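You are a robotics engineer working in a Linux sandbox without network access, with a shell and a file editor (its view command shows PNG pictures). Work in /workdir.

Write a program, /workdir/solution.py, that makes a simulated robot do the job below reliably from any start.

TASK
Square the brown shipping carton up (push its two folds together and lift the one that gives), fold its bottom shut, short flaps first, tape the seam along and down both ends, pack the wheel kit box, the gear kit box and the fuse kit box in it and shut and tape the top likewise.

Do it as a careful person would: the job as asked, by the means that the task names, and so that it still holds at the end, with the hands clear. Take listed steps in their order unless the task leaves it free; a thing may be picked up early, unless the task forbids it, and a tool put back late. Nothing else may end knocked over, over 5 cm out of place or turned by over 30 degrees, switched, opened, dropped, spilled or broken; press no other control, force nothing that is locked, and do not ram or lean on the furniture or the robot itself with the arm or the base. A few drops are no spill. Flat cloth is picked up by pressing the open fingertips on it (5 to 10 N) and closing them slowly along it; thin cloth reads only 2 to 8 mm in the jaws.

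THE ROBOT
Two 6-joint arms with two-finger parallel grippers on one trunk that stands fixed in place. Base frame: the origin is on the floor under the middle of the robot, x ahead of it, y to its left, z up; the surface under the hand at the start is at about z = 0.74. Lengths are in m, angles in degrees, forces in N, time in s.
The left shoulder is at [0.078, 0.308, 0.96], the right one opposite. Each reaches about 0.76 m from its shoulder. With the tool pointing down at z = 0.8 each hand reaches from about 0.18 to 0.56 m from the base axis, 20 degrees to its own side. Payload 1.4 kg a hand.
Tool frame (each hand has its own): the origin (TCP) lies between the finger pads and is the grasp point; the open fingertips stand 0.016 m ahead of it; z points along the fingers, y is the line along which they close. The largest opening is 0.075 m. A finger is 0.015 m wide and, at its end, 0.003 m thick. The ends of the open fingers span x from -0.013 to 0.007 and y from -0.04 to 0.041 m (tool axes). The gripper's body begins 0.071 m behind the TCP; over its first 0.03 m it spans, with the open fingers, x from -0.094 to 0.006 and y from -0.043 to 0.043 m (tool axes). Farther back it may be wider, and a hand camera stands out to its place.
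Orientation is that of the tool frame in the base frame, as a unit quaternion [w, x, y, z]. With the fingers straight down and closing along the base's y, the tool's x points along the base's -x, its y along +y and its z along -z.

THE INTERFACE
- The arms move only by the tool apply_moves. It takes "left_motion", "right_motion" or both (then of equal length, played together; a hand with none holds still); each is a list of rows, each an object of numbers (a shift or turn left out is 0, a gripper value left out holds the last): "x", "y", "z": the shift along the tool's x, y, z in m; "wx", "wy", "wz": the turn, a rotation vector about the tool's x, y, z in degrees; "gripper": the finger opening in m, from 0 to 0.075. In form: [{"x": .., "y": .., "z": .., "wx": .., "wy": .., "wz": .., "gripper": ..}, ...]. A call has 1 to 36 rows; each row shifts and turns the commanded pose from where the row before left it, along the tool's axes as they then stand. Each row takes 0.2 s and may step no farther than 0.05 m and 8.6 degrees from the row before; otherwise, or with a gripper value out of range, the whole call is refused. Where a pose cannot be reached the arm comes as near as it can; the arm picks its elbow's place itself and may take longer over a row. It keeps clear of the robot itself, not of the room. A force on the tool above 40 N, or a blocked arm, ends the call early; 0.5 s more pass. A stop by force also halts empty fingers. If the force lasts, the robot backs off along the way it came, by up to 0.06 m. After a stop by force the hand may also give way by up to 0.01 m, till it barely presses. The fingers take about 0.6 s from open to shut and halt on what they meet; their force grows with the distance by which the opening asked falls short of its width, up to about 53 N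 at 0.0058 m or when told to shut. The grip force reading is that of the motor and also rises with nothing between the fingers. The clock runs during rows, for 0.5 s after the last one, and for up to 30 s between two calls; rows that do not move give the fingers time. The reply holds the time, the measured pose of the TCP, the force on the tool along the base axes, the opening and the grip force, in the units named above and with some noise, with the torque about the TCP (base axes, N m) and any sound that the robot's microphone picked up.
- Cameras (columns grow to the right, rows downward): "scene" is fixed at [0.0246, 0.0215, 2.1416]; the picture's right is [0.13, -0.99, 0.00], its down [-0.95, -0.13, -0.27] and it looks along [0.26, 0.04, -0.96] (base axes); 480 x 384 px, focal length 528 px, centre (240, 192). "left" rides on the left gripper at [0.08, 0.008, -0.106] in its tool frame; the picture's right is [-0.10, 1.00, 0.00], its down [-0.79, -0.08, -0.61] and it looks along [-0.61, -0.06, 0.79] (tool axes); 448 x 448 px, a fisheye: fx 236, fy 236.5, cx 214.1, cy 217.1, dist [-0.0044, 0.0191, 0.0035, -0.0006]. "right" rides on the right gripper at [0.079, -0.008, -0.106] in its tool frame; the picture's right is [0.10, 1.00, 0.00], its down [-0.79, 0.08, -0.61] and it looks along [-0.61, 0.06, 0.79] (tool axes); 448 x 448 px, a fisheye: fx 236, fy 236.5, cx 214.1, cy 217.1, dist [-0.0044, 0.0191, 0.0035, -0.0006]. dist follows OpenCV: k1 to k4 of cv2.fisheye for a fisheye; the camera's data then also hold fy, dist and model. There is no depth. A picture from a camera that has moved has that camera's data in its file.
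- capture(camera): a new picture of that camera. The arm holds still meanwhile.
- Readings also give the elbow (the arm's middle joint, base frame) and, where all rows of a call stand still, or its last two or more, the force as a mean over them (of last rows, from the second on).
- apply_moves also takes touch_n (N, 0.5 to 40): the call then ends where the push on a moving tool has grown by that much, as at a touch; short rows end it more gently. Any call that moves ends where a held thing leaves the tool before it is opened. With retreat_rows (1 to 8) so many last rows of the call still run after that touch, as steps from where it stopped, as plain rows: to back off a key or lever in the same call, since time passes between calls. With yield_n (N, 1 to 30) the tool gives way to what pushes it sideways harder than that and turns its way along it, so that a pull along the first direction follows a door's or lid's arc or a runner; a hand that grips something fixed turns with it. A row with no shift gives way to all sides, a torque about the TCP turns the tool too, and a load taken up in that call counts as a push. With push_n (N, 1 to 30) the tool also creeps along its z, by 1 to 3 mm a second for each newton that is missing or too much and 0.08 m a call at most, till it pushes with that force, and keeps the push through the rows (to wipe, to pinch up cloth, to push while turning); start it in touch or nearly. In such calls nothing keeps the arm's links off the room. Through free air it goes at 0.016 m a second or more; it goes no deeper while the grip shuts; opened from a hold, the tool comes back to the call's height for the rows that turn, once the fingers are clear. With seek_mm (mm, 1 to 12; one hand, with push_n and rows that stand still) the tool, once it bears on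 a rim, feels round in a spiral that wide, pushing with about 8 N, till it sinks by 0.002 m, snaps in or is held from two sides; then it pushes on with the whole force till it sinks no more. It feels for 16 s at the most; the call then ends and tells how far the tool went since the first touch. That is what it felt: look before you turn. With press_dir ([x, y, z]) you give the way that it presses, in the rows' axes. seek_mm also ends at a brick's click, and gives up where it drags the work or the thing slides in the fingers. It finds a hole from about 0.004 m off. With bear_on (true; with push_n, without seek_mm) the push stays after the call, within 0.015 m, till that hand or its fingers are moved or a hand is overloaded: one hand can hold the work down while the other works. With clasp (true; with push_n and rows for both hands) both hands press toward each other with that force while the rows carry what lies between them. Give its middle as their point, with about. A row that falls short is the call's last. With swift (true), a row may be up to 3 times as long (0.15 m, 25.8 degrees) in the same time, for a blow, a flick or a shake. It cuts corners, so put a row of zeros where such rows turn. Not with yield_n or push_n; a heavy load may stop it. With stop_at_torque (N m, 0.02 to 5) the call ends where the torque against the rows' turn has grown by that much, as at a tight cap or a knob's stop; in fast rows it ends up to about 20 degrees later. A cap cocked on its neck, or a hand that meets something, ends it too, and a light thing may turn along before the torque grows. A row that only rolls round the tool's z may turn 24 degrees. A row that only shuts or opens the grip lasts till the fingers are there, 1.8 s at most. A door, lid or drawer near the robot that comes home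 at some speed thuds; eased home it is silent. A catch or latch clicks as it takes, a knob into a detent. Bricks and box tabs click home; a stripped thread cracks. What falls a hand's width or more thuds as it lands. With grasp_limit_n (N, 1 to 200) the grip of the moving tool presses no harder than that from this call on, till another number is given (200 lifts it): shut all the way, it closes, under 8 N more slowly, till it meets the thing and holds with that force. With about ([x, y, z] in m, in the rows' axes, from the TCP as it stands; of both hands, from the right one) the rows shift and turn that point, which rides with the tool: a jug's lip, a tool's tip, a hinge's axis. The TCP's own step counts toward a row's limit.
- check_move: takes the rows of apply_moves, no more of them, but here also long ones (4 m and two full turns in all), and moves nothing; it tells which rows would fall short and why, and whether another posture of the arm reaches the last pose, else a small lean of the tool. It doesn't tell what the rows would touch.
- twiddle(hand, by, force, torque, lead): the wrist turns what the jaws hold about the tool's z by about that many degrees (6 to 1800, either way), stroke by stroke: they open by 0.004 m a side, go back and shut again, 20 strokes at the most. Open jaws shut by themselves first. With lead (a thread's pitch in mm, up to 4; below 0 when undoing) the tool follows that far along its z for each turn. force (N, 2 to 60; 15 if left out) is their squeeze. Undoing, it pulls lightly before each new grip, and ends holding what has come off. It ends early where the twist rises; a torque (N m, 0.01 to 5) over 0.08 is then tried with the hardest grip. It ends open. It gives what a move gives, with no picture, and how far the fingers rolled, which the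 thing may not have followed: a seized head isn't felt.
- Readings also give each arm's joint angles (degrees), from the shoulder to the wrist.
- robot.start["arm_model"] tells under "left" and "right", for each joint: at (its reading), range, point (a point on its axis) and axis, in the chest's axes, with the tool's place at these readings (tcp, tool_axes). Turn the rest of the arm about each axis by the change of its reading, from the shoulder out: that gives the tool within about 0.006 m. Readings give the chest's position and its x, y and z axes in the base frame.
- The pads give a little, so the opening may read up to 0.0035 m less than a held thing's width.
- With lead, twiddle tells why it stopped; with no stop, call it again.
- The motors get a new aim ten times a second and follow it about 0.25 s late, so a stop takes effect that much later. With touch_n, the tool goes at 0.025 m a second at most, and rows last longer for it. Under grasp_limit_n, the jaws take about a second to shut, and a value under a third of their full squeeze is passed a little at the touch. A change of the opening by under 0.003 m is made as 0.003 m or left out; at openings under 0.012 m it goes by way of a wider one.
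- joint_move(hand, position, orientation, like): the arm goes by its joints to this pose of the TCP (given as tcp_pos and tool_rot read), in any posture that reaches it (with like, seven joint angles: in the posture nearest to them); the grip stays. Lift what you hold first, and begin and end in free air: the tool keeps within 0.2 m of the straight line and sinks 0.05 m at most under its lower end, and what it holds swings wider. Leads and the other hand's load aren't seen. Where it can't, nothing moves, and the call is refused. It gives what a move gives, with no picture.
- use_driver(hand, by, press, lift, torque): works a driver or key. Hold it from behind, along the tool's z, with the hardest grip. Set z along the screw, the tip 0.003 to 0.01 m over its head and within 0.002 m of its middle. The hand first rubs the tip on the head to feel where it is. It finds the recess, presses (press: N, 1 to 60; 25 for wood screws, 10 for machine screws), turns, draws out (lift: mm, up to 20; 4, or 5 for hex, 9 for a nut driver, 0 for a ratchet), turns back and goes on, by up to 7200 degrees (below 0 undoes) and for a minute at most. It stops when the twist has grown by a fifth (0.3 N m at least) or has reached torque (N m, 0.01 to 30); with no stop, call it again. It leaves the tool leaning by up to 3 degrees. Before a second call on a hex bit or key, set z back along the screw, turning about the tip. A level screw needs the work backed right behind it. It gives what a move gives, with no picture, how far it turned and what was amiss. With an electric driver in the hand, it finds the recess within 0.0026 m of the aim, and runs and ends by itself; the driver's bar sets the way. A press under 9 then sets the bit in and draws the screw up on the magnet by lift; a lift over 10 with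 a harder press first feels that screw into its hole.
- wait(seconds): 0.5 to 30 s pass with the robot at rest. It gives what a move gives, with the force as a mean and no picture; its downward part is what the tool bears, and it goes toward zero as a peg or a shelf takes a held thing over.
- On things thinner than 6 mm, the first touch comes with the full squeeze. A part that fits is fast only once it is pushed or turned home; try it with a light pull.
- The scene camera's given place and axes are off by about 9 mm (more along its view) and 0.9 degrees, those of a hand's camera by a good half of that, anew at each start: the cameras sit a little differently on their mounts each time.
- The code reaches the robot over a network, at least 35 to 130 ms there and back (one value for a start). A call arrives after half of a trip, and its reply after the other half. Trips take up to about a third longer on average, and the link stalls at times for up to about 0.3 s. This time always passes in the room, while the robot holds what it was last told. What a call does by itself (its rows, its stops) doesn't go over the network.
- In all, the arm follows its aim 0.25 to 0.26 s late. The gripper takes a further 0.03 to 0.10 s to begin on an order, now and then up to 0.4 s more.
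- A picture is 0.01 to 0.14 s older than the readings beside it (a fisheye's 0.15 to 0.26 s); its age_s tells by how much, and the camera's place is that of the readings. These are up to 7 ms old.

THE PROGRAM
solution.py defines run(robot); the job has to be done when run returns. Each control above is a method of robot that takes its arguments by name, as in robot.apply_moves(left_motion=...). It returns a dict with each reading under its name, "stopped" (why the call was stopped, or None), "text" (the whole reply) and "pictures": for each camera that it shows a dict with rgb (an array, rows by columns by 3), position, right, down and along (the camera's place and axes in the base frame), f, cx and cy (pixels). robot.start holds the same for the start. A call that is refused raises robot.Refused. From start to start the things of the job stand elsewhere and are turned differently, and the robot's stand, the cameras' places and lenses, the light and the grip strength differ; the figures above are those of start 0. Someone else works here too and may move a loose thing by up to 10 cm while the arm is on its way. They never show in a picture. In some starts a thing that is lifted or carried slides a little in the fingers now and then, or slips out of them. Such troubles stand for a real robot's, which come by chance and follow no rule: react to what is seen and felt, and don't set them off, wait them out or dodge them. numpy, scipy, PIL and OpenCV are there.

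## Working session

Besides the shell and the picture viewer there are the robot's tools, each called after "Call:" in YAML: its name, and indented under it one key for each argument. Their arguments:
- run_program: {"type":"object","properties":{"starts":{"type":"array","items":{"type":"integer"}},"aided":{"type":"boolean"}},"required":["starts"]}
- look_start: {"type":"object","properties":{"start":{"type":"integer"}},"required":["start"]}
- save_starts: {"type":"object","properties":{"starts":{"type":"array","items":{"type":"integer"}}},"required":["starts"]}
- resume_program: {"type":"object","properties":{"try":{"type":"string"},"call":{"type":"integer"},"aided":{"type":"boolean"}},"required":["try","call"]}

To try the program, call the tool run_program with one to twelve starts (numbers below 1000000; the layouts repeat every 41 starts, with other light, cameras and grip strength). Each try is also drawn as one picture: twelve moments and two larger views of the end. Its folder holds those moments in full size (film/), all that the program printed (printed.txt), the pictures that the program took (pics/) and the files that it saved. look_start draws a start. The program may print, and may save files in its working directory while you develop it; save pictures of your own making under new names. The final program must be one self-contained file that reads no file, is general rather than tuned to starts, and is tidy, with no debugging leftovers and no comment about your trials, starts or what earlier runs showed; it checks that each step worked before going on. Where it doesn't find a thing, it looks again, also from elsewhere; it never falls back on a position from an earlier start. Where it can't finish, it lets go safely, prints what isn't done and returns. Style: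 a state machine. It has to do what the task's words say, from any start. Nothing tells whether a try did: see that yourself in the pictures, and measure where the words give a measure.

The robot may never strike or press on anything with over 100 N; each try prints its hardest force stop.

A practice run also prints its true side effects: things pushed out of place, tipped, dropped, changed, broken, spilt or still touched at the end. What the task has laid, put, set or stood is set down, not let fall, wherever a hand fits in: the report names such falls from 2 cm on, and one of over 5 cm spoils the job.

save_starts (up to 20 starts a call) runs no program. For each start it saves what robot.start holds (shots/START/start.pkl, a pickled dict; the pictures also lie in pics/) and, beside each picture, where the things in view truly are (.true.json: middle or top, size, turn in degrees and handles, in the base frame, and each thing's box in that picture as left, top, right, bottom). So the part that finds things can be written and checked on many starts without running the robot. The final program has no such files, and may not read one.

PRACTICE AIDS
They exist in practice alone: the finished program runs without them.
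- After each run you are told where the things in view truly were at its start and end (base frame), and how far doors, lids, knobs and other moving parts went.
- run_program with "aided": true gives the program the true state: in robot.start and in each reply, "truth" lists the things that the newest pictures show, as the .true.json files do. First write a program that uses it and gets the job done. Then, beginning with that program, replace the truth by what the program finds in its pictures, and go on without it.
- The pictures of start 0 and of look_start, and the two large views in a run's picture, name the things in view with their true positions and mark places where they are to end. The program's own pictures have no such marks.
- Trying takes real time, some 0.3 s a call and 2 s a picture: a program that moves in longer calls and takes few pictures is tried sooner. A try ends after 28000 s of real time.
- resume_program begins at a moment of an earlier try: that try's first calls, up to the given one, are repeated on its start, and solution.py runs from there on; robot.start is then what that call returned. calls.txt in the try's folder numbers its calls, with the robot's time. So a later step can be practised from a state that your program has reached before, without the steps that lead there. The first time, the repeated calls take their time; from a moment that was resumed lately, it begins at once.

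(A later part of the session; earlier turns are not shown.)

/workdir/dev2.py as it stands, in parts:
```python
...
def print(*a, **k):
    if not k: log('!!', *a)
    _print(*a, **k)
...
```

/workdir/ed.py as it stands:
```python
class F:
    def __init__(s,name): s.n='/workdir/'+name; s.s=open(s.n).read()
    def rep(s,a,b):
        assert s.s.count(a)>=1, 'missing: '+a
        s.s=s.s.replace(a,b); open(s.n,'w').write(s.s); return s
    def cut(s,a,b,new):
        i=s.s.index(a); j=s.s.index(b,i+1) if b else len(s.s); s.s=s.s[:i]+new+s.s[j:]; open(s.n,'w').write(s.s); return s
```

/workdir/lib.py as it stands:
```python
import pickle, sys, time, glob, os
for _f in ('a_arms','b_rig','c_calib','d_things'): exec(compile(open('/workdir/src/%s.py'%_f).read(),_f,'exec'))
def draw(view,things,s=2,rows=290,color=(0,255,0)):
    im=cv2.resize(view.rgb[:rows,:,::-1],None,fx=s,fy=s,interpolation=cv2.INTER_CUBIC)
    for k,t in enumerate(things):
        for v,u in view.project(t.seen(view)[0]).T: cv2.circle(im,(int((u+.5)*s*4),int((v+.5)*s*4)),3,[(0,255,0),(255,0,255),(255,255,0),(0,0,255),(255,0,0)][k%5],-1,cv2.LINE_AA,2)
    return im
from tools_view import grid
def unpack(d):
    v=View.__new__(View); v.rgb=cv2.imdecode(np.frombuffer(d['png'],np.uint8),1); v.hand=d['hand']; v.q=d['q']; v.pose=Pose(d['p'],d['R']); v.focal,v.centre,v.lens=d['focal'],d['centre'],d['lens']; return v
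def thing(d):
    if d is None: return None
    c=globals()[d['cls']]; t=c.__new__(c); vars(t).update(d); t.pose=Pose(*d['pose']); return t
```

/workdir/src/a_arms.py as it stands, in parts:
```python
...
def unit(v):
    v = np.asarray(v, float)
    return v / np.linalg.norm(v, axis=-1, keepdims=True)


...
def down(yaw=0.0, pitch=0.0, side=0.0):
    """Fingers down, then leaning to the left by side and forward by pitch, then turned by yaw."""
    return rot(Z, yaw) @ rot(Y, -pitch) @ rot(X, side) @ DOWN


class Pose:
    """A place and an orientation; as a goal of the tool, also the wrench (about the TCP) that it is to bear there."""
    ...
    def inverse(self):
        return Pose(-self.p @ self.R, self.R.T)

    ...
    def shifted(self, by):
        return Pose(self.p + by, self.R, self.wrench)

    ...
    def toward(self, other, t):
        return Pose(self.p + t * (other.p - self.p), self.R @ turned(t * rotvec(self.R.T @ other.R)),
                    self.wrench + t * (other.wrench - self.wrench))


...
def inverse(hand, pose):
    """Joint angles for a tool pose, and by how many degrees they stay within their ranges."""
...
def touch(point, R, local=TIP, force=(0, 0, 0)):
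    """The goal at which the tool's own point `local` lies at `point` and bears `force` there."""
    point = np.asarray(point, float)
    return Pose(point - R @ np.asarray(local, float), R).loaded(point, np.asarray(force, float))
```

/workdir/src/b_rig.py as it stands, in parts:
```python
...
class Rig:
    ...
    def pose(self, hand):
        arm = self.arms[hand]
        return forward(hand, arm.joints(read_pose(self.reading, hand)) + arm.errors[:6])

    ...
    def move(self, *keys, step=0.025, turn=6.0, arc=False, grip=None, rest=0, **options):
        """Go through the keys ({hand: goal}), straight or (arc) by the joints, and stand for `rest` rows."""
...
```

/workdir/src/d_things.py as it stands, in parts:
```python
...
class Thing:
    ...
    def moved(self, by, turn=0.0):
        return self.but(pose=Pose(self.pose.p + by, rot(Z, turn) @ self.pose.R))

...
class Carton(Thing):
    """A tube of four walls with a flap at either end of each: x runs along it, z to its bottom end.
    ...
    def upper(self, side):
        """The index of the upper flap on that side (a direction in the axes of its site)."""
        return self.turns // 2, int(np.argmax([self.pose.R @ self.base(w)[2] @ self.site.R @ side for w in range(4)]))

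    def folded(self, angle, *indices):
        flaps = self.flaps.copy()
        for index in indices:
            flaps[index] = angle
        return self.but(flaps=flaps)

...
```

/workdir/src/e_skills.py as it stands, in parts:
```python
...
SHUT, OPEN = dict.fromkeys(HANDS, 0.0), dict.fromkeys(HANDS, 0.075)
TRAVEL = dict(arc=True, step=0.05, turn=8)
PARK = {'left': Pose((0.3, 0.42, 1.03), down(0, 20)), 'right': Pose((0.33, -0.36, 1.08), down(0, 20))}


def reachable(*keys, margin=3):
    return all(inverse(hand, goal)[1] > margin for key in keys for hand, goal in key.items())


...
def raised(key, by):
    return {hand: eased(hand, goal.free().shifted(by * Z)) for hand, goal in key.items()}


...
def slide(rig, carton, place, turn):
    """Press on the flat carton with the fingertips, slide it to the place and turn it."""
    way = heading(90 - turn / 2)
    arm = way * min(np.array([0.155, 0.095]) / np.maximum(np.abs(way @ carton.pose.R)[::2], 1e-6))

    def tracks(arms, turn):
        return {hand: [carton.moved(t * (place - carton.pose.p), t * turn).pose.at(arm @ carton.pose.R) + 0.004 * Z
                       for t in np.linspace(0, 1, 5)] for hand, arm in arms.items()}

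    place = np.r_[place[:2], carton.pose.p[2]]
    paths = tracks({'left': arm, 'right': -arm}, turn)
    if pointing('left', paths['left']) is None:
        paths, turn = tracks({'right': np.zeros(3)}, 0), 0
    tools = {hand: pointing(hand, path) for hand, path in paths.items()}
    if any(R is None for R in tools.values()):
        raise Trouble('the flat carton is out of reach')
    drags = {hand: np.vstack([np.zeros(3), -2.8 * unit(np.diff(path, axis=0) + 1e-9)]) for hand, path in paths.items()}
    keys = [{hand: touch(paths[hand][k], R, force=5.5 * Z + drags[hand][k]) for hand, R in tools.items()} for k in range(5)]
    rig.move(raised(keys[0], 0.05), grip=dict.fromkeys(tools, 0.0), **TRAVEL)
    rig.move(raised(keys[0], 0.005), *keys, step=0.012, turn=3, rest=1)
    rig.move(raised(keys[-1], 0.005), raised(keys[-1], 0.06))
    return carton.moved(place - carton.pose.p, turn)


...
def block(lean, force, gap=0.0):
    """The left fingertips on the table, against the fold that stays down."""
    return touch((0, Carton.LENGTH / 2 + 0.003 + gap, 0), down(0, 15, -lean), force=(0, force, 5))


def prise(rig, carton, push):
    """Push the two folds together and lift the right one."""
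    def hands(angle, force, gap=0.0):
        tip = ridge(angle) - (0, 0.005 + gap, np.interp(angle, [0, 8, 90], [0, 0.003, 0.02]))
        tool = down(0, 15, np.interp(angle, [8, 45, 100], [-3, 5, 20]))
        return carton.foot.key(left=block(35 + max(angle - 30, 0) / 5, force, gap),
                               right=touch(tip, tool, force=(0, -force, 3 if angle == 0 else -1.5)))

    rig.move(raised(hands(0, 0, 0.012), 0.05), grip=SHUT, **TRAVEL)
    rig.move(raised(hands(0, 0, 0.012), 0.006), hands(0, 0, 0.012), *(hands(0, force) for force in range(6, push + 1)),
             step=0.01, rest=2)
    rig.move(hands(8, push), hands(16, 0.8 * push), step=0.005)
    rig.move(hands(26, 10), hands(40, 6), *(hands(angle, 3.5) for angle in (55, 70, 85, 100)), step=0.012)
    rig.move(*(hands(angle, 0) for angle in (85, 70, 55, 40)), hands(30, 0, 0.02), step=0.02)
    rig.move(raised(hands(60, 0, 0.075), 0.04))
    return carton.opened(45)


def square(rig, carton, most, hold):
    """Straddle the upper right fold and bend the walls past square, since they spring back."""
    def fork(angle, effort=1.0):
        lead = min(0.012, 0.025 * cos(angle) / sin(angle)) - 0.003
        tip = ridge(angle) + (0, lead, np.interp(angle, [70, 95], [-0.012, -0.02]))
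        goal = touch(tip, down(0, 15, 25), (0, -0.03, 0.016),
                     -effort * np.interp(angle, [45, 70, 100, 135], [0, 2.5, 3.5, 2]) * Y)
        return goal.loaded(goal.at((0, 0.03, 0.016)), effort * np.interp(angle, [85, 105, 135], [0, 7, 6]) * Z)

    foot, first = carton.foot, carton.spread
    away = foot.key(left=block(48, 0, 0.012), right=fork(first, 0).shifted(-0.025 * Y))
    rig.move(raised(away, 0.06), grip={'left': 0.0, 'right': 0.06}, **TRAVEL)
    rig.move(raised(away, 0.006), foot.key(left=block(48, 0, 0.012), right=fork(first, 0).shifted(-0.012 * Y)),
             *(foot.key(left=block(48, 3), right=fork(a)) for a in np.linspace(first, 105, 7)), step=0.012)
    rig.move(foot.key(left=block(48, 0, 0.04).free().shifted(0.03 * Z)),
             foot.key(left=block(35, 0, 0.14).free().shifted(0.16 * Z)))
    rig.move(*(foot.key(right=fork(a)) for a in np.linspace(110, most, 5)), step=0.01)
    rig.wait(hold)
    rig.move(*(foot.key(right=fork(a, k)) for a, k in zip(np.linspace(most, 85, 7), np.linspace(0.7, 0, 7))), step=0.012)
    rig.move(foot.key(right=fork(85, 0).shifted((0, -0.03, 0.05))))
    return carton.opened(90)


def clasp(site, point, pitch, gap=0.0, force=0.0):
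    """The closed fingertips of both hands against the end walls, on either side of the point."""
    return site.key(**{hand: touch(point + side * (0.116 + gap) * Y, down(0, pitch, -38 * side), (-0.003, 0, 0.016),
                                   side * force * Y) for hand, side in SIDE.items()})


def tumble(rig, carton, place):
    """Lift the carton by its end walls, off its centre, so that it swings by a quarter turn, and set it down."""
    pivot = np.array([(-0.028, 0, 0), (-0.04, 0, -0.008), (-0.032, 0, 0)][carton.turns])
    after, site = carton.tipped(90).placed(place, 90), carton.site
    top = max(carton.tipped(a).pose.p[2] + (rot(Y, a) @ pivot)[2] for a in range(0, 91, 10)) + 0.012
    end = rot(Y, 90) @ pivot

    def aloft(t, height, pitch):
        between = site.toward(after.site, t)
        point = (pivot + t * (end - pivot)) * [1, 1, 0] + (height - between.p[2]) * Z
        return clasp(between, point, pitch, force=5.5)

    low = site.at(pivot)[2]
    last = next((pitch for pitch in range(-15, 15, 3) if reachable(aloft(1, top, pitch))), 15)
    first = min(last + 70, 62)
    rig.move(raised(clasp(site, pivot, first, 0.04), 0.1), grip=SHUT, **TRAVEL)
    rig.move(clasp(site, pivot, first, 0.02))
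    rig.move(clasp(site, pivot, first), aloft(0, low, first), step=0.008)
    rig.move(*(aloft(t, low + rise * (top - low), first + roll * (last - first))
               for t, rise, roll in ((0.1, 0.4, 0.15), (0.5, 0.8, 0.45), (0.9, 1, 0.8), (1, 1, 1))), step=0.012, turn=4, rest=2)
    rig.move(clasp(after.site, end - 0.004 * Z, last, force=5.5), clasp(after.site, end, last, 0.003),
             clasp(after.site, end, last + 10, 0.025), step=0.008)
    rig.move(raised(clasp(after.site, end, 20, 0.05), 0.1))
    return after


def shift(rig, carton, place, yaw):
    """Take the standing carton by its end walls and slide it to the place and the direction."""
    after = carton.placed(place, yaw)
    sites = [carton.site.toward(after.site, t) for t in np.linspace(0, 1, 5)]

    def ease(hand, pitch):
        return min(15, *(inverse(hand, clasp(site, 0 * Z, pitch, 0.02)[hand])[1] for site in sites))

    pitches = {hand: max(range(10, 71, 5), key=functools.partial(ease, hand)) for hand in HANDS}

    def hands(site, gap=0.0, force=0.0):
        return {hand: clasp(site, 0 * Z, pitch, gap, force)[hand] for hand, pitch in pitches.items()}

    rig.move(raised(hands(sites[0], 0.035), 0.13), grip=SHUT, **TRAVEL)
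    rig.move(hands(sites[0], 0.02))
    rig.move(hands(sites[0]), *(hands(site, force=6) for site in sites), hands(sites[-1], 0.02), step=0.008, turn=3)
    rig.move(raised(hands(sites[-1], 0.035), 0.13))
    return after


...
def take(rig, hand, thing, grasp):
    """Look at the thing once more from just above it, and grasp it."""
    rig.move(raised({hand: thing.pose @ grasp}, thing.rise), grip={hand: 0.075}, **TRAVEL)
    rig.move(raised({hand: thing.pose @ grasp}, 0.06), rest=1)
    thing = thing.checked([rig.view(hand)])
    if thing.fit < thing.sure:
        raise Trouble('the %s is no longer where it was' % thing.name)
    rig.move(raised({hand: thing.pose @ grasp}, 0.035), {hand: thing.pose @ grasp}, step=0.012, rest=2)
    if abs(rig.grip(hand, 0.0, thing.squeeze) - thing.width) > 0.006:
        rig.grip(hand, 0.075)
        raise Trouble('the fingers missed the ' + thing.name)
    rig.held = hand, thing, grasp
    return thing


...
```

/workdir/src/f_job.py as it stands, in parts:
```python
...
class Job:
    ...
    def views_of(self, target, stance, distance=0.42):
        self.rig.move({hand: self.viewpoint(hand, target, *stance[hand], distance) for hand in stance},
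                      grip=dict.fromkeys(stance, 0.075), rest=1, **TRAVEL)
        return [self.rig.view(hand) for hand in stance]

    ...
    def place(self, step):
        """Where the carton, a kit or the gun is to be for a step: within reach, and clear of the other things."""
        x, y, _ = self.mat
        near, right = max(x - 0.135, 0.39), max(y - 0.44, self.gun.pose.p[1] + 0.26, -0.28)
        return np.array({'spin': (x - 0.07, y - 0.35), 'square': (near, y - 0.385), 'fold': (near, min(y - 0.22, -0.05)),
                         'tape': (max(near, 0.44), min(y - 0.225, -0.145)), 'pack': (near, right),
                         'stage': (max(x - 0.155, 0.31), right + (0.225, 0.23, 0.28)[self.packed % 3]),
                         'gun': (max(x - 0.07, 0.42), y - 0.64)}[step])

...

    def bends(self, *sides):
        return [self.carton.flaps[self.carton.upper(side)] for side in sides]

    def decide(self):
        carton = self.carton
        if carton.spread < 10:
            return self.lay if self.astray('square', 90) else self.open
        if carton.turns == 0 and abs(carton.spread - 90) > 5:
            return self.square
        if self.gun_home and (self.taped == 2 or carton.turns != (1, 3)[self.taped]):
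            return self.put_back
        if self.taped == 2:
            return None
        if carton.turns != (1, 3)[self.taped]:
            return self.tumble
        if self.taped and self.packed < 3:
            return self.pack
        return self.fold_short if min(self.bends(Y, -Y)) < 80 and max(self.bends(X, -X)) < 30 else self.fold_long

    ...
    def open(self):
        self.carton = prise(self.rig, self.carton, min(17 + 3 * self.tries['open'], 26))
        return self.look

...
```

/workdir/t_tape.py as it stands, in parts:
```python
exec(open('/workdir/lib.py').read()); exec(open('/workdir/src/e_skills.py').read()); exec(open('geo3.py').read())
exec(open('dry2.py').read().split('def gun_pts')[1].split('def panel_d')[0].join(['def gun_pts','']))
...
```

View /workdir/v/a.png

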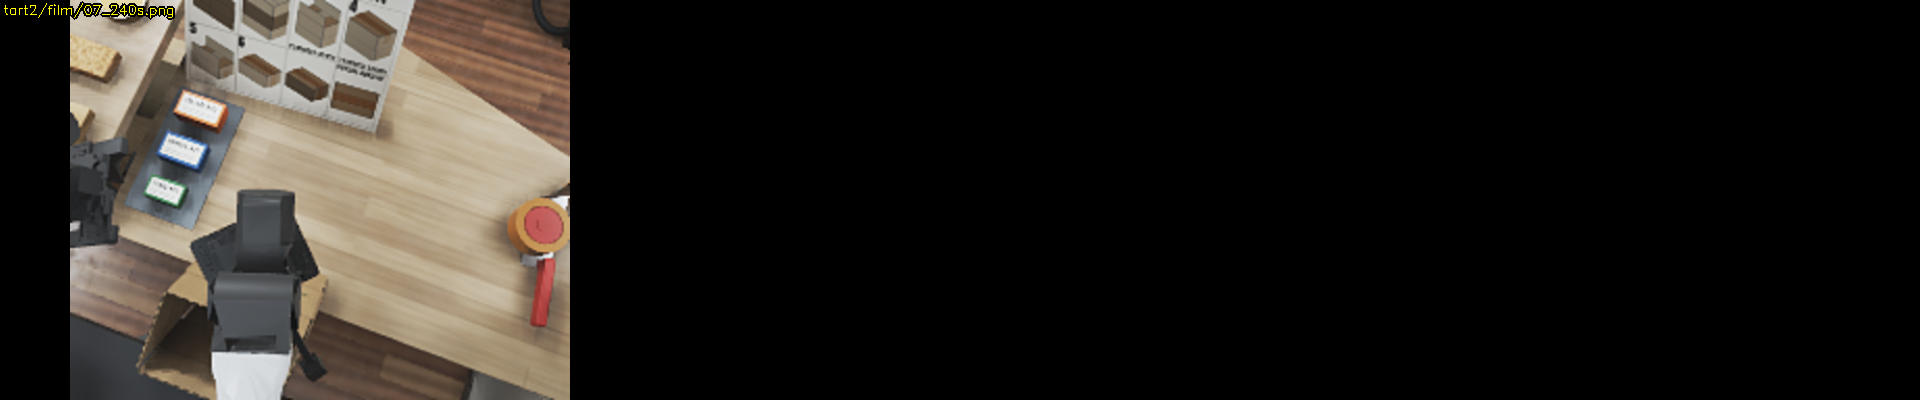

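```bash
cd /workdir; export OMP_NUM_THREADS=1; python3 - <<'E'
from ed import F
f=F('src/e_skills.py')
f.rep("arm @ carton.pose.R) + 0.004 * Z\n","arm @ carton.pose.R)\n")
f.rep("-2.8 * unit(np.diff","-3.3 * unit(np.diff").rep("force=5.5 * Z + drags","force=6 * Z + drags")
f.rep("rig.move(raised(keys[0], 0.005), *keys, step=0.012, turn=3, rest=1)\n    rig.move(raised(keys[-1], 0.005), raised","rig.move(raised(keys[0], 0.01), *keys, step=0.012, turn=3, rest=1)\n    rig.move(raised(keys[-1], 0.01), raised")
f.rep('''    """The left fingertips on the table, against the fold that stays down."""
    return touch((0, Carton.LENGTH / 2 + 0.003 + gap, 0), down(0, 15, -lean), force=(0, force, 5))
''','''    """The left fingertips on the table, beside the fold that stays down. They chatter if they slide tip first, so
    they wait there for the right hand to bring the carton up to them."""
    return touch((0, Carton.LENGTH / 2 + 0.005 + gap, 0), down(0, 15, -lean), force=(0, force, 4.5))
''')
f.rep('''        return carton.foot.key(left=block(35 + max(angle - 30, 0) / 5, force, gap),
                               right=touch(tip, tool, force=(0, -force, 3 if angle == 0 else -1.5)))

    rig.move(raised(hands(0, 0, 0.012), 0.05), grip=SHUT, **TRAVEL)
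    rig.move(raised(hands(0, 0, 0.012), 0.006), hands(0, 0, 0.012), *(hands(0, force) for force in range(6, push + 1)),
             step=0.01, rest=2)
''','''        return carton.foot.key(left=block(35 + max(angle - 30, 0) / 5, max(force - 3, 0), max(gap - 0.022, 0)),
                               right=touch(tip, tool, force=(0, -force, 3 if angle == 0 else -1.5)))

    carton = carton.moved(0.01 * carton.site.R[:, 1])
    rig.move(raised(hands(0, 0, 0.022), 0.05), grip=SHUT, **TRAVEL)
    rig.move(raised(hands(0, 0, 0.022), 0.006), hands(0, 0, 0.022), *(hands(0, force) for force in range(3, push + 1)),
             step=0.01, rest=2)
''')
f.rep("hands(30, 0, 0.02), step=0.02)\n    rig.move(raised(hands(60, 0, 0.075), 0.04))","hands(30, 0, 0.03), step=0.02)\n    rig.move(raised(hands(60, 0, 0.085), 0.04))")
f.rep('''    foot, first = carton.foot, carton.spread
    away = foot.key(left=block(48, 0, 0.012), right=fork(first, 0).shifted(-0.025 * Y))
    rig.move(raised(away, 0.06), grip={'left': 0.0, 'right': 0.06}, **TRAVEL)
    rig.move(raised(away, 0.006), foot.key(left=block(48, 0, 0.012), right=fork(first, 0).shifted(-0.012 * Y)),
             *(foot.key(left=block(48, 3), right=fork(a)) for a in np.linspace(first, 105, 7)), step=0.012)
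''','''    carton = carton.moved(0.008 * carton.site.R[:, 1])
    foot, first = carton.foot, carton.spread
    away = foot.key(left=block(48, 0), right=fork(first, 0).shifted(-0.033 * Y))
    rig.move(raised(away, 0.06), grip={'left': 0.0, 'right': 0.06}, **TRAVEL)
    rig.move(raised(away, 0.006), foot.key(left=block(48, 0), right=fork(first, 0).shifted(-0.02 * Y)),
             *(foot.key(left=block(48, 1.5), right=fork(a)) for a in np.linspace(first, 105, 7)), step=0.012)
''')
f.rep("def clasp(site, point, pitch, gap=0.0, force=0.0):","def clasp(site, point, pitch, gap=0.0, force=0.0, lean=38):").rep("down(0, pitch, -38 * side)","down(0, pitch, -lean * side)")
f.rep('''    """Lift the carton by its end walls, off its centre, so that it swings by a quarter turn, and set it down."""''',
'''    """Lift the carton by its end walls, off its centre, so that it swings by a quarter turn, and set it down with a
    forward stroke, which rights it if it has swung short."""''')
f.rep("point = (pivot + t * (end - pivot)) * [1, 1, 0]","point = (pivot + t * (end - 0.05 * X - pivot)) * [1, 1, 0]")
f.rep("""    rig.move(clasp(after.site, end - 0.004 * Z, last, force=5.5), clasp(after.site, end, last, 0.003),
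             clasp(after.site, end, last + 10, 0.025), step=0.008)
""","""    stroke = (-0.038, 0, 0.013), (-0.012, 0, 0.005), (0, 0, -0.004)
    rig.move(*(clasp(after.site, end + offset, last, force=5.5) for offset in stroke), clasp(after.site, end, last, 0.003),
             clasp(after.site, end, last + 10, 0.025), step=0.008)
""")
f.rep("if reachable(aloft(1, top, pitch))), 15)","if reachable(aloft(1, top, pitch), clasp(after.site, end, pitch))), 15)")
f.rep('''    sites = [carton.site.toward(after.site, t) for t in np.linspace(0, 1, 5)]
''','''    sites = [carton.site.toward(after.site, t) for t in np.linspace(0, 1, 5)]
    point, lean = (-0.035 * X, 26) if min(carton.bends(Y, -Y)) > 70 else (0 * X, 38)
''')
f.rep("clasp(site, 0 * Z, pitch, 0.02)[hand]","clasp(site, point, pitch, 0.02, 0, lean)[hand]").rep("clasp(site, 0 * Z, pitch, gap, force)[hand]","clasp(site, point, pitch, gap, force, lean)[hand]")
f.rep("rig.move(raised({hand: thing.pose @ grasp}, 0.06), rest=1)","rig.move(raised({hand: thing.pose @ grasp}, 0.06), rest=SETTLE)")
f.rep("TRAVEL = dict(arc=True, step=0.05, turn=8)\n","TRAVEL = dict(arc=True, step=0.05, turn=8)\nSETTLE = 4  # rows at rest before a picture, which is older than the readings\n")
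F('src/d_things.py').rep("    def folded(self, angle","""    def bends(self, *sides):
        return [self.flaps[self.upper(side)] for side in sides]

    def folded(self, angle""")
j=F('src/f_job.py')
j.cut("    def bends(self","    def decide","")
j.rep("self.bends(","self.carton.bends(").rep("min(self.carton.bends(Y, -Y)) < 80 and max(self.carton.bends(X, -X))","min(carton.bends(Y, -Y)) < 80 and max(carton.bends(X, -X))")
j.rep("rest=1, **TRAVEL","rest=SETTLE, **TRAVEL")
j.rep("near, right = max(x - 0.135, 0.39), max","near, right = max(x - 0.1, 0.39), max")
j.rep("'square': (near, y - 0.385)","'square': (max(x - 0.125, 0.39), y - 0.385)")
E
python3 dry2.py 2,6,10,19,34,13 | cut -c1-130; cat > /tmp/t.py <<'E'
exec(open('/workdir/lib.py').read()); exec(open('src/e_skills.py').read())
for yaw in (127,134,140,146):
  for x,y in ((0.457,-0.16),(0.495,-0.16)):
    site=Pose([x,y,0.862],rot(Z,yaw-90)); o=[]
    for pitch in (40,50,60,70):
        g=clasp(site,-0.035*X,pitch,0.02,0,26)['right']; q,m=inverse('right',g); lim=np.minimum(q-JOINT_RANGE[:,0],JOINT_RANGE[:,1]-q); o.append('%d:%.0f%s'%(pitch,m,'J%d'%(lim.argmin()+1) if lim.min()<=m+1e-9 else 'len'))
    print(yaw,x,*o)
E
python3 /tmp/t.py
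```

```text
secs 910.200000000008 932.400000000009
crease:205               carton flaps l[ 0 -1] n=6  s34:3p8/t3 s19:3p8/t3 s6:3p8/t3 s10:3p8/t3
crease:211               carton flaps l[ 0 -1] n=5  s34:4p4/t1 s6:4p4/t1 s10:4p8/t3 s2:4p4/t1
tape:335                 room r    n=5  s2:2mast/t1 s6:2mast/t1 s10:2mast/t1 s13:2mast/t1
stow:370                 room r    n=1  s2:7kits/t3
stow:370                 free r    n=6  s13:8/t3 s19:8/t3 s10:8/t3 s34:8/t3
stow:371                 free r    n=6  s13:8/t3 s19:8/t3 s10:8/t3 s34:8/t3
stow:372                 free r    n=6  s10:14/t3 s13:14/t3 s6:14/t3 s19:14/t3
stow:373                 free r    n=6  s19:-7/t3 s2:-6/t3 s34:-6/t3 s13:-6/t3
square:104               room l    n=2  s10:2kits/t0 s6:2kits/t0
hand_over:362            free l    n=3  s6:16/t3 s13:17/t3 s10:19/t3
crease:211               reach l   n=1  s19:-15J3/t1
look:76<crease           reach l   n=1  s19:-8J3/t1
tape:326                 reach r   n=1  s19:-15J3/t1
tape:327                 reach r   n=1  s19:-2J3/t1
tape:340                 reach r   n=1  s19:-15J3/t1
tape:202                 reach r   n=1  s19:-14J3/t1
127 0.457 40:29J4 50:33J5 60:24J5 70:16J5
127 0.495 40:22J4 50:33J5 60:25J5 70:16J5
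134 0.457 40:16J4 50:25J4 60:24J5 70:15J5
134 0.495 40:-2J3 50:17J4 60:24J5 70:15J5
140 0.457 40:2J4 50:11J4 60:16J4 70:15J5
140 0.495 40:-24len 50:-15J3 60:3J3 70:9J4
146 0.457 40:-15J3 50:-15J3 60:-5J4 70:-10J4
146 0.495 40:-50len 50:-36len 60:-27len 70:-26len
```

```bash
cd /workdir; wc src/*.py; cat src/a_arms.py src/b_rig.py src/c_calib.py
```

```text
  172   793  5880 src/a_arms.py
  145   694  6676 src/b_rig.py
  128   914  7404 src/c_calib.py
  364  2213 17964 src/d_things.py
  373  2539 19908 src/e_skills.py
  276  1523 13671 src/f_job.py
 1458  8676 71503 total
import collections
import contextlib
import copy
import functools
import itertools
import math
import re

import cv2
import numpy as np
from scipy import ndimage
from scipy.spatial.distance import cdist
from scipy.spatial.transform import Rotation

# ---------------------------------------------------------------- geometry

X, Y, Z = np.eye(3)
DOWN = np.diag([-1.0, 1.0, -1.0])


def unit(v):
    v = np.asarray(v, float)
    return v / np.linalg.norm(v, axis=-1, keepdims=True)


def turned(degrees):
    return cv2.Rodrigues(np.radians(np.asarray(degrees, float)))[0]


def rot(axis, degrees):
    return turned(unit(axis) * degrees)


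def rotvec(R):
    return np.degrees(Rotation.from_matrix(R).as_rotvec())


def sin(degrees):
    return math.sin(math.radians(degrees))


def cos(degrees):
    return math.cos(math.radians(degrees))


def heading(degrees):
    return np.array([cos(degrees), sin(degrees), 0.0])


def azimuth(v):
    return math.degrees(math.atan2(v[1], v[0]))


def wrap(degrees, period=360):
    return (degrees + period / 2) % period - period / 2


def down(yaw=0.0, pitch=0.0, side=0.0):
    """Fingers down, then leaning to the left by side and forward by pitch, then turned by yaw."""
    return rot(Z, yaw) @ rot(Y, -pitch) @ rot(X, side) @ DOWN


class Pose:
    """A place and an orientation; as a goal of the tool, also the wrench (about the TCP) that it is to bear there."""

    def __init__(self, p, R, wrench=None):
        self.p, self.R = np.asarray(p, float), R
        self.wrench = np.zeros(6) if wrench is None else wrench

    def __matmul__(self, other):
        return Pose(self.at(other.p), self.R @ other.R, (other.wrench.reshape(2, 3) @ self.R.T).ravel())

    def key(self, **goals):
        """The hands' goals, given in these axes, in those of the base."""
        return {hand: self @ goal for hand, goal in goals.items()}

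    def inverse(self):
        return Pose(-self.p @ self.R, self.R.T)

    def at(self, local):
        return self.p + np.asarray(local, float) @ self.R.T

    def local(self, points):
        return (points - self.p) @ self.R

    def loaded(self, point, force):
        return Pose(self.p, self.R, self.wrench + np.r_[force, np.cross(point - self.p, force)])

    def shifted(self, by):
        return Pose(self.p + by, self.R, self.wrench)

    def free(self):
        return Pose(self.p, self.R)

    def toward(self, other, t):
        return Pose(self.p + t * (other.p - self.p), self.R @ turned(t * rotvec(self.R.T @ other.R)),
                    self.wrench + t * (other.wrench - self.wrench))


class Trouble(Exception):
    """A step did not go as planned."""


# ---------------------------------------------------------------- the arms

HANDS = ('left', 'right')
SIDE = {'left': 1, 'right': -1}
TIP = (0, 0, 0.016)
JOINT_RANGE = np.array([[-148, 148], [-88, 118], [29, 174], [-87.5, 87.5], [3, 177], [-117, 117]])
UPPER_ARM, FOREARM, FOREARM_BEND, WRIST = 0.264, 0.25224, 13.76, 0.0738
HAND = np.array([0.044, 0.0, 0.1667])
HAND_WEIGHT, HAND_CENTRE = 12.0, (-0.035, 0, -0.125)
SOFTNESS = np.degrees(1 / np.array([70.0, 68.0, 65.0, 13.0, 12.0, 10.0]))  # of the motors, degrees per N m
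GIVE = np.array([0.07, 0.07, 0.07, 1.0, 1.0, 1.0])  # behind the motors, unseen in the readings
FRICTION = np.array([0.36, 0.95, 0.95, 1.05, 0.85, 0.82])  # degrees by which a moving joint trails
PLAY = np.array([0.15, 0.05, 0.0, 0.2, 0.26, 0.38])
SAG = np.array([0.0, 0.0, 0.25, 0.0, 0.0, 0.0])


def shoulder(hand):
    return np.array([0.06, 0.3 * SIDE[hand], 0.96])


def links(hand, q):
    """Joint places, joint axes and the tool's pose at the joint angles q."""
    s = -SIDE[hand]
    R = rot(Z, s * q[0])
    across = R[:, 1]
    points = [shoulder(hand), shoulder(hand) + 0.02 * R[:, 0]]
    for angle, bend, length in zip(q[1:4], (0, FOREARM_BEND, 0), (UPPER_ARM, FOREARM, WRIST)):
        R = R @ rot(Y, angle)
        points.append(points[-1] + length * R @ [-sin(bend), 0, cos(bend)])
    tool = R @ rot(X, s * (q[4] - 90)) @ rot(Z, s * q[5])
    axes = [s * Z, across, across, across, s * R[:, 0], s * tool[:, 2]]
    return np.array(points + points[-1:]), np.array(axes), Pose(points[-1] + tool @ HAND, tool)


def forward(hand, q):
    return links(hand, q)[2]


def inverse(hand, pose):
    """Joint angles for a tool pose, and by how many degrees they stay within their ranges."""
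    s = -SIDE[hand]
    w = pose.at(-HAND) - shoulder(hand)
    yaw = azimuth(w)
    pitch, a, b = Rotation.from_matrix(rot(Z, -yaw) @ pose.R).as_euler('YXZ', degrees=True)
    if pitch < -30:
        pitch += 360
    out = math.hypot(w[0], w[1]) - 0.02 - WRIST * sin(pitch)
    up = w[2] - WRIST * cos(pitch)
    span = math.hypot(out, up)
    bend = math.acos(np.clip((span ** 2 - UPPER_ARM ** 2 - FOREARM ** 2) / (2 * UPPER_ARM * FOREARM), -1, 1))
    lift = math.atan2(out, up) - math.atan2(FOREARM * math.sin(bend), UPPER_ARM + FOREARM * math.cos(bend))
    q = np.array([s * yaw, math.degrees(lift), math.degrees(bend) + FOREARM_BEND, 0.0, 90 + s * a, s * b])
    q[3] = pitch - q[1] - q[2]
    margin = min((q - JOINT_RANGE[:, 0]).min(), (JOINT_RANGE[:, 1] - q).min(), (UPPER_ARM + FOREARM - span) * 1000)
    return q, margin


def bending(hand, q, wrench):
    """By how many degrees a load on the tool turns each motor, and how far each joint gives besides."""
    points, axes, tool = links(hand, q)
    load = np.cross(axes, tool.p - points) @ wrench[:3] + axes @ wrench[3:]
    weight = -HAND_WEIGHT * np.cross(axes, tool.at(HAND_CENTRE) - points)[:, 2]
    return SOFTNESS * load, GIVE * (load + weight)


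def touch(point, R, local=TIP, force=(0, 0, 0)):
    """The goal at which the tool's own point `local` lies at `point` and bears `force` there."""
    point = np.asarray(point, float)
    return Pose(point - R @ np.asarray(local, float), R).loaded(point, np.asarray(force, float))


def read_pose(reading, hand):
    w, x, y, z = reading[hand + '_tool_rot']
    return Pose(reading[hand + '_tcp_pos'], Rotation.from_quat([x, y, z, w]).as_matrix())


def picture_pose(picture):
    axes = np.column_stack([picture['right'], picture['down'], picture['along']])
    return Pose(picture['position'], Rotation.from_matrix(axes).as_matrix())


Order = collections.namedtuple('Order', 'sent aim drag goal')


class Arm:
    """Turns goals for the true tool into orders, which lead it by the joints' errors, friction and give."""

    def __init__(self, hand, start):
        self.hand, self.errors, self.opening = hand, np.zeros(12), 0.075
        self.mount = read_pose(start, hand).inverse() @ picture_pose(start['pictures'][hand])
        self.order, self.sure = None, True
        self.stand(read_pose(start, hand))

    def stand(self, sent):
        q = inverse(self.hand, sent)[0]
        self.order = Order(sent, q, np.zeros(6), forward(self.hand, q + self.errors[:6]))

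    def joints(self, read):
        """The joint angles behind a reading of the tool, but for the errors of their zeros."""
        q = inverse(self.hand, read)[0]
        return q + bending(self.hand, q, self.order.goal.wrench)[1] - PLAY * self.order.drag

    def orders(self, goals):
        out = [self.order]
        for goal in goals:
            q, margin = inverse(self.hand, goal)
            if margin < -5:
                raise Trouble('the %s hand cannot reach %s' % (self.hand, np.round(goal.p, 2)))
            aim = q - self.errors[:6] - sum(bending(self.hand, q, goal.wrench))
            drag = np.clip(out[-1].drag + (aim - out[-1].aim) / 0.25, -1, 1)
            sent = forward(self.hand, np.clip(aim + (FRICTION + PLAY) * drag - SAG, *JOINT_RANGE.T))
            out.append(Order(sent, aim, drag, goal))
        return out


def steps(a, b, step, turn):
    return max(np.linalg.norm(b.p - a.p) / step, np.linalg.norm(rotvec(a.R.T @ b.R)) / turn)


class Rig:
    """The robot: both arms, their grippers and their cameras."""

    def __init__(self, robot):
        self.robot, self.reading, self.heard, self.held = robot, robot.start, collections.Counter(), None
        self.arms = {hand: Arm(hand, robot.start) for hand in HANDS}

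    def goal(self, hand):
        return self.arms[hand].order.goal

    def pose(self, hand):
        arm = self.arms[hand]
        return forward(hand, arm.joints(read_pose(self.reading, hand)) + arm.errors[:6])

    def width(self, hand):
        return self.reading[hand + '_grip_width']

    def call(self, control, hands, **arguments):
        try:
            self.reading = getattr(self.robot, control)(**arguments)
            self.heard.update(re.findall(r'\b(rip|snap)\b', self.reading['text']))
            problem = self.reading['stopped'] or ('out of reach' in self.reading['text'] and 'an arm fell short')
        except self.robot.Refused as refusal:
            problem = str(refusal)
        if problem:
            for hand in hands:
                self.arms[hand].stand(read_pose(self.reading, hand))
                self.arms[hand].sure = False
            raise Trouble(problem)

    def path(self, keys, step, turn, arc):
        here = {hand: self.goal(hand) for key in keys for hand in key}
        path = {hand: [] for hand in here}
        for key in keys:
            there = {**here, **key}
            rows = max(max(steps(here[h], there[h], step, turn),
                           np.linalg.norm(there[h].wrench[:3] - here[h].wrench[:3]) / 2, 1) for h in here)
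            ends = {h: (inverse(h, here[h])[0], inverse(h, there[h])[0]) for h in here}
            if arc:
                rows = max(rows, *(np.abs(b - a).max() / turn for a, b in ends.values()))
            for t in np.linspace(0, 1, math.ceil(rows) + 1)[1:]:
                for hand, (a, b) in ends.items():
                    pose = here[hand].toward(there[hand], t)
                    on = forward(hand, a + t * (b - a)) if arc and t < 1 else pose
                    path[hand].append(Pose(on.p, on.R, pose.wrench))
            here = there
        return path

    def move(self, *keys, step=0.025, turn=6.0, arc=False, grip=None, rest=0, **options):
        """Go through the keys ({hand: goal}), straight or (arc) by the joints, and stand for `rest` rows."""
        path = self.path(keys, step, turn, arc)
        plans = {hand: self.arms[hand].orders(goals + goals[-1:] * rest) for hand, goals in path.items()}
        for hand, opening in (grip or {}).items():
            self.arms[hand].opening = opening
        rows = []
        for before, after in itertools.pairwise(zip(*plans.values())):
            parts = math.ceil(max(1, *(steps(a.sent, b.sent, 0.048, 8.3) for a, b in zip(before, after))))
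            rows += [[b._replace(sent=a.sent.toward(b.sent, k / parts)) for a, b in zip(before, after)]
                     for k in range(1, parts + 1)]
        size = math.ceil(len(rows) / math.ceil(len(rows) / 36))
        for first in range(0, len(rows), size):
            self.send(dict(zip(plans, zip(*rows[first:first + size]))), options)

    def send(self, orders, options):
        motion = {}
        for hand, column in orders.items():
            arm, rows = self.arms[hand], []
            for order in column:
                step, arm.order = arm.order.sent.inverse() @ order.sent, order
                numbers = map(float, (*step.p, *rotvec(step.R), arm.opening))
                rows.append(dict(zip(('x', 'y', 'z', 'wx', 'wy', 'wz', 'gripper'), numbers)))
            motion[hand + '_motion'] = rows
        self.call('apply_moves', orders, **motion, **options)

    def regain(self, hand):
        """After a stop, and in free air: send the arm to an absolute pose, so that its command is known again."""
        arm = self.arms[hand]
        if not arm.sure:
            x, y, z, w = Rotation.from_matrix(arm.order.sent.R).as_quat().tolist()
            self.call('joint_move', [hand], hand=hand, position=arm.order.sent.p.tolist(), orientation=[w, x, y, z])
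            arm.sure = True

    def grip(self, hand, opening, limit=200):
        self.arms[hand].opening = opening
        self.call('apply_moves', [hand], **{hand + '_motion': [{'gripper': opening}]}, grasp_limit_n=limit)
        return self.width(hand)

    def wait(self, seconds):
        self.call('wait', HANDS, seconds=seconds)

    def view(self, hand):
        arm, picture = self.arms[hand], self.robot.capture(camera=hand)['pictures'][hand]
        view = View(picture, hand, arm.joints(picture_pose(picture) @ arm.mount.inverse()))
        view.pose = camera_pose(hand, view.q, arm.mount, arm.errors)
        return view


# ---------------------------------------------------------------- pictures

WAYS, VIEW_ROWS = 12, 290


class View:
    """A hand camera's picture, the joint angles that it was taken at, and the camera's pose."""

    def __init__(self, picture, hand, q):
        self.rgb, self.hand, self.q, self.pose = picture['rgb'], hand, q, None
        self.focal, self.centre = np.array([picture['f'], picture['fy']]), np.array([picture['cx'], picture['cy']])
        self.lens = np.r_[picture['dist'][::-1], 1]

    def rays(self, pixels):
        """Directions in the camera's own axes."""
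        v = (np.asarray(pixels, float) - self.centre) / self.focal
        radius, angles = np.linalg.norm(v, axis=-1, keepdims=True) + 1e-9, np.linspace(0, 1.5, 400)
        angle = np.interp(radius, angles * np.polyval(self.lens, angles ** 2), angles)
        return np.concatenate([v / radius * np.sin(angle), np.cos(angle)], -1)

    def project(self, points):
        """The rows and the columns at which the points appear."""
        x, y, z = np.moveaxis(self.pose.local(points).astype(np.float32), -1, 0)
        off = np.sqrt(x * x + y * y) + 1e-9
        angle = np.minimum(np.arctan2(off, z), 1.5)
        scale = angle * np.polyval(self.lens.astype(np.float32), angle * angle) / off
        return np.array([self.centre[1] + self.focal[1] * scale * y, self.centre[0] + self.focal[0] * scale * x])

    def clear(self):
        """Mask of the pixels that show neither the gripper nor the lens's rim."""
        mask = np.zeros(self.rgb.shape[:2], np.uint8)
        cv2.circle(mask, tuple(map(int, self.centre)), 245, 1, -1)
        gripper = [(142, 178), (166, 178), (170, 290), (262, 290), (262, 178), (290, 178), (378, 290), (335, 448),
                   (85, 448), (50, 290)]
        return cv2.fillPoly(mask, [np.array(gripper)], 0)

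    def features(self):
        grey = cv2.createCLAHE(2.0, (6, 6)).apply(cv2.cvtColor(self.rgb, cv2.COLOR_RGB2GRAY))
        spots, marks = cv2.SIFT_create(1500, contrastThreshold=0.02).detectAndCompute(grey, self.clear)
        return self.rays([spot.pt for spot in spots]), np.sqrt(marks / marks.sum(1, keepdims=True))

    def edges(self):
        """For each direction and pixel, how much more a step or line runs that way than by chance: sharp, blurred."""
        light = np.log(self.rgb[:VIEW_ROWS].astype(np.float32) + 12)
        image = light @ np.array([[1 / 3, 1, 0], [1 / 3, -1, 1], [1 / 3, 0, -1]], np.float32)
        y, x = np.mgrid[-8:9, -8:9]
        maps = []
        for way in np.arange(WAYS) * 180 / WAYS:
            along, across = x * cos(way) + y * sin(way), y * cos(way) - x * sin(way)
            bell = np.exp(-along ** 2 / 24 - across ** 2 / 2)
            kernels = bell * across, bell * (across ** 2 - np.average(across ** 2, weights=bell))
            maps.append(np.sqrt(sum(cv2.filter2D(image, -1, 2 * k / np.abs(k).sum()) ** 2 for k in kernels).sum(2)))
        maps = np.array(maps) / (0.04 + 1.3 * cv2.GaussianBlur(np.max(maps, 0), (0, 0), 3))
        maps = (maps - 0.35) * self.clear[:VIEW_ROWS]
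        return maps, np.array([cv2.GaussianBlur(layer, (0, 0), 2) for layer in maps])

    def shows(self, points):
        return ndimage.map_coordinates(self.clear[:VIEW_ROWS], self.project(points), order=0) > 0

    def crossing(self, points, directions):
        """For edges through the points: their pixels, the number of the way that they run, and their normals."""
        at = self.project(points)
        angle = np.arctan2(*(self.project(points + 1e-3 * directions) - at))
        return at, np.round(angle * WAYS / np.pi) % WAYS, np.array([np.cos(angle), -np.sin(angle)])

    def sample(self, way, at, rough=False):
        return ndimage.map_coordinates(self.edges[rough], np.broadcast_arrays(way, *at), order=0 if rough else 1)

    def support(self, points, directions, shifts=0.0, rough=False):
        """How well the picture bears out edges that run through the (slightly shifted) points in the directions."""
        return self.sample(self.crossing(*np.broadcast_arrays(points, directions))[1], self.project(points + shifts), rough)

    def colours(self, points):
        at = self.project(points)
        return np.stack([ndimage.map_coordinates(self.rgb[..., k], at, float, 1) for k in range(3)], -1)


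def camera_pose(hand, q, mount, errors):
    """The camera's pose, given the errors of the joints' zeros (6), of its mount's turn (3) and of its place (3)."""
    return forward(hand, q + errors[:6]) @ Pose(mount.p + errors[9:], mount.R @ turned(errors[6:9]))


def matches(views):
    """Spots of the room that two views share: the views' numbers and the ray in each."""
    found, out = [view.features() for view in views], []
    for i, j in itertools.combinations(range(len(views)), 2):
        likeness = found[i][1] @ found[j][1].T
        best = likeness.argmax(1)
        second, first = np.partition(likeness, -2, axis=1)[:, -2:].T
        good = (likeness.argmax(0)[best] == np.arange(len(best))) & (1 - first < 0.6 * (1 - second))
        out.append((np.full(good.sum(), i), np.full(good.sum(), j), found[i][0][good], found[j][0][best[good]]))
    return [np.concatenate(column) for column in zip(*out)]


def calibrate(views, mounts):
    """The errors of both arms (see camera_pose) with which all views agree best, and the share of spots that agree."""
    i, j, a, b = matches(views)
    n, rows = len(views), np.arange(len(i))
    spread = np.r_[np.tile([1.0, 0.6, 0.6, 1.5, 1.5, 2.5] + [0.4] * 3 + [0.004] * 3, 2),
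                   np.tile([0.2] * 3 + [0.0007] * 3, n)]
    x = np.zeros(len(spread))
    for scale in np.geomspace(0.08, 0.002, 12).tolist() + [0.002] * 4:
        R, p, chain = np.zeros((n, 3, 3)), np.zeros((n, 3)), np.c_[np.zeros((6 * n, 24)), np.eye(6 * n)]
        for k, view in enumerate(views):
            first = 12 * HANDS.index(view.hand)
            errors, slack = x[first:first + 12], x[24 + 6 * k:30 + 6 * k]
            pose = camera_pose(view.hand, view.q, mounts[view.hand], errors)
            R[k], p[k] = turned(slack[:3]) @ pose.R, pose.p + slack[3:]
            for m, step in enumerate(1e-3 * np.eye(12)):
                other = camera_pose(view.hand, view.q, mounts[view.hand], errors + step)
                chain[6 * k:6 * k + 6, first + m] = 1e3 * np.r_[rotvec(other.R @ pose.R.T), other.p - pose.p]
        u, v, base = np.einsum('nij,nj->ni', R[i], a), np.einsum('nij,nj->ni', R[j], b), p[j] - p[i]
        normal = np.cross(u, v)
        size = np.sqrt((np.cross(base, u) ** 2 + np.cross(base, v) ** 2).sum(1))
        miss = (base * normal).sum(1) / size
        shift = normal / size[:, None] - base * (miss / (base ** 2).sum(1))[:, None]
        slope = np.zeros((len(i), n, 6))
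        slope[rows, i] = np.c_[np.radians(np.cross(u, np.cross(v, base))) / size[:, None], -shift]
        slope[rows, j] = np.c_[np.radians(np.cross(v, np.cross(base, u))) / size[:, None], shift]
        weight = 1 / (scale * (1 + (miss / scale) ** 2))
        slope = slope.reshape(len(i), -1) * weight[:, None]
        x -= np.linalg.solve(chain.T @ (slope.T @ slope) @ chain + np.diag(spread ** -2),
                             chain.T @ (slope.T @ (miss * weight)) + x / spread ** 2)
    return {hand: x[12 * k:12 * k + 12] for k, hand in enumerate(HANDS)}, np.mean(np.abs(miss) < 0.004)
```

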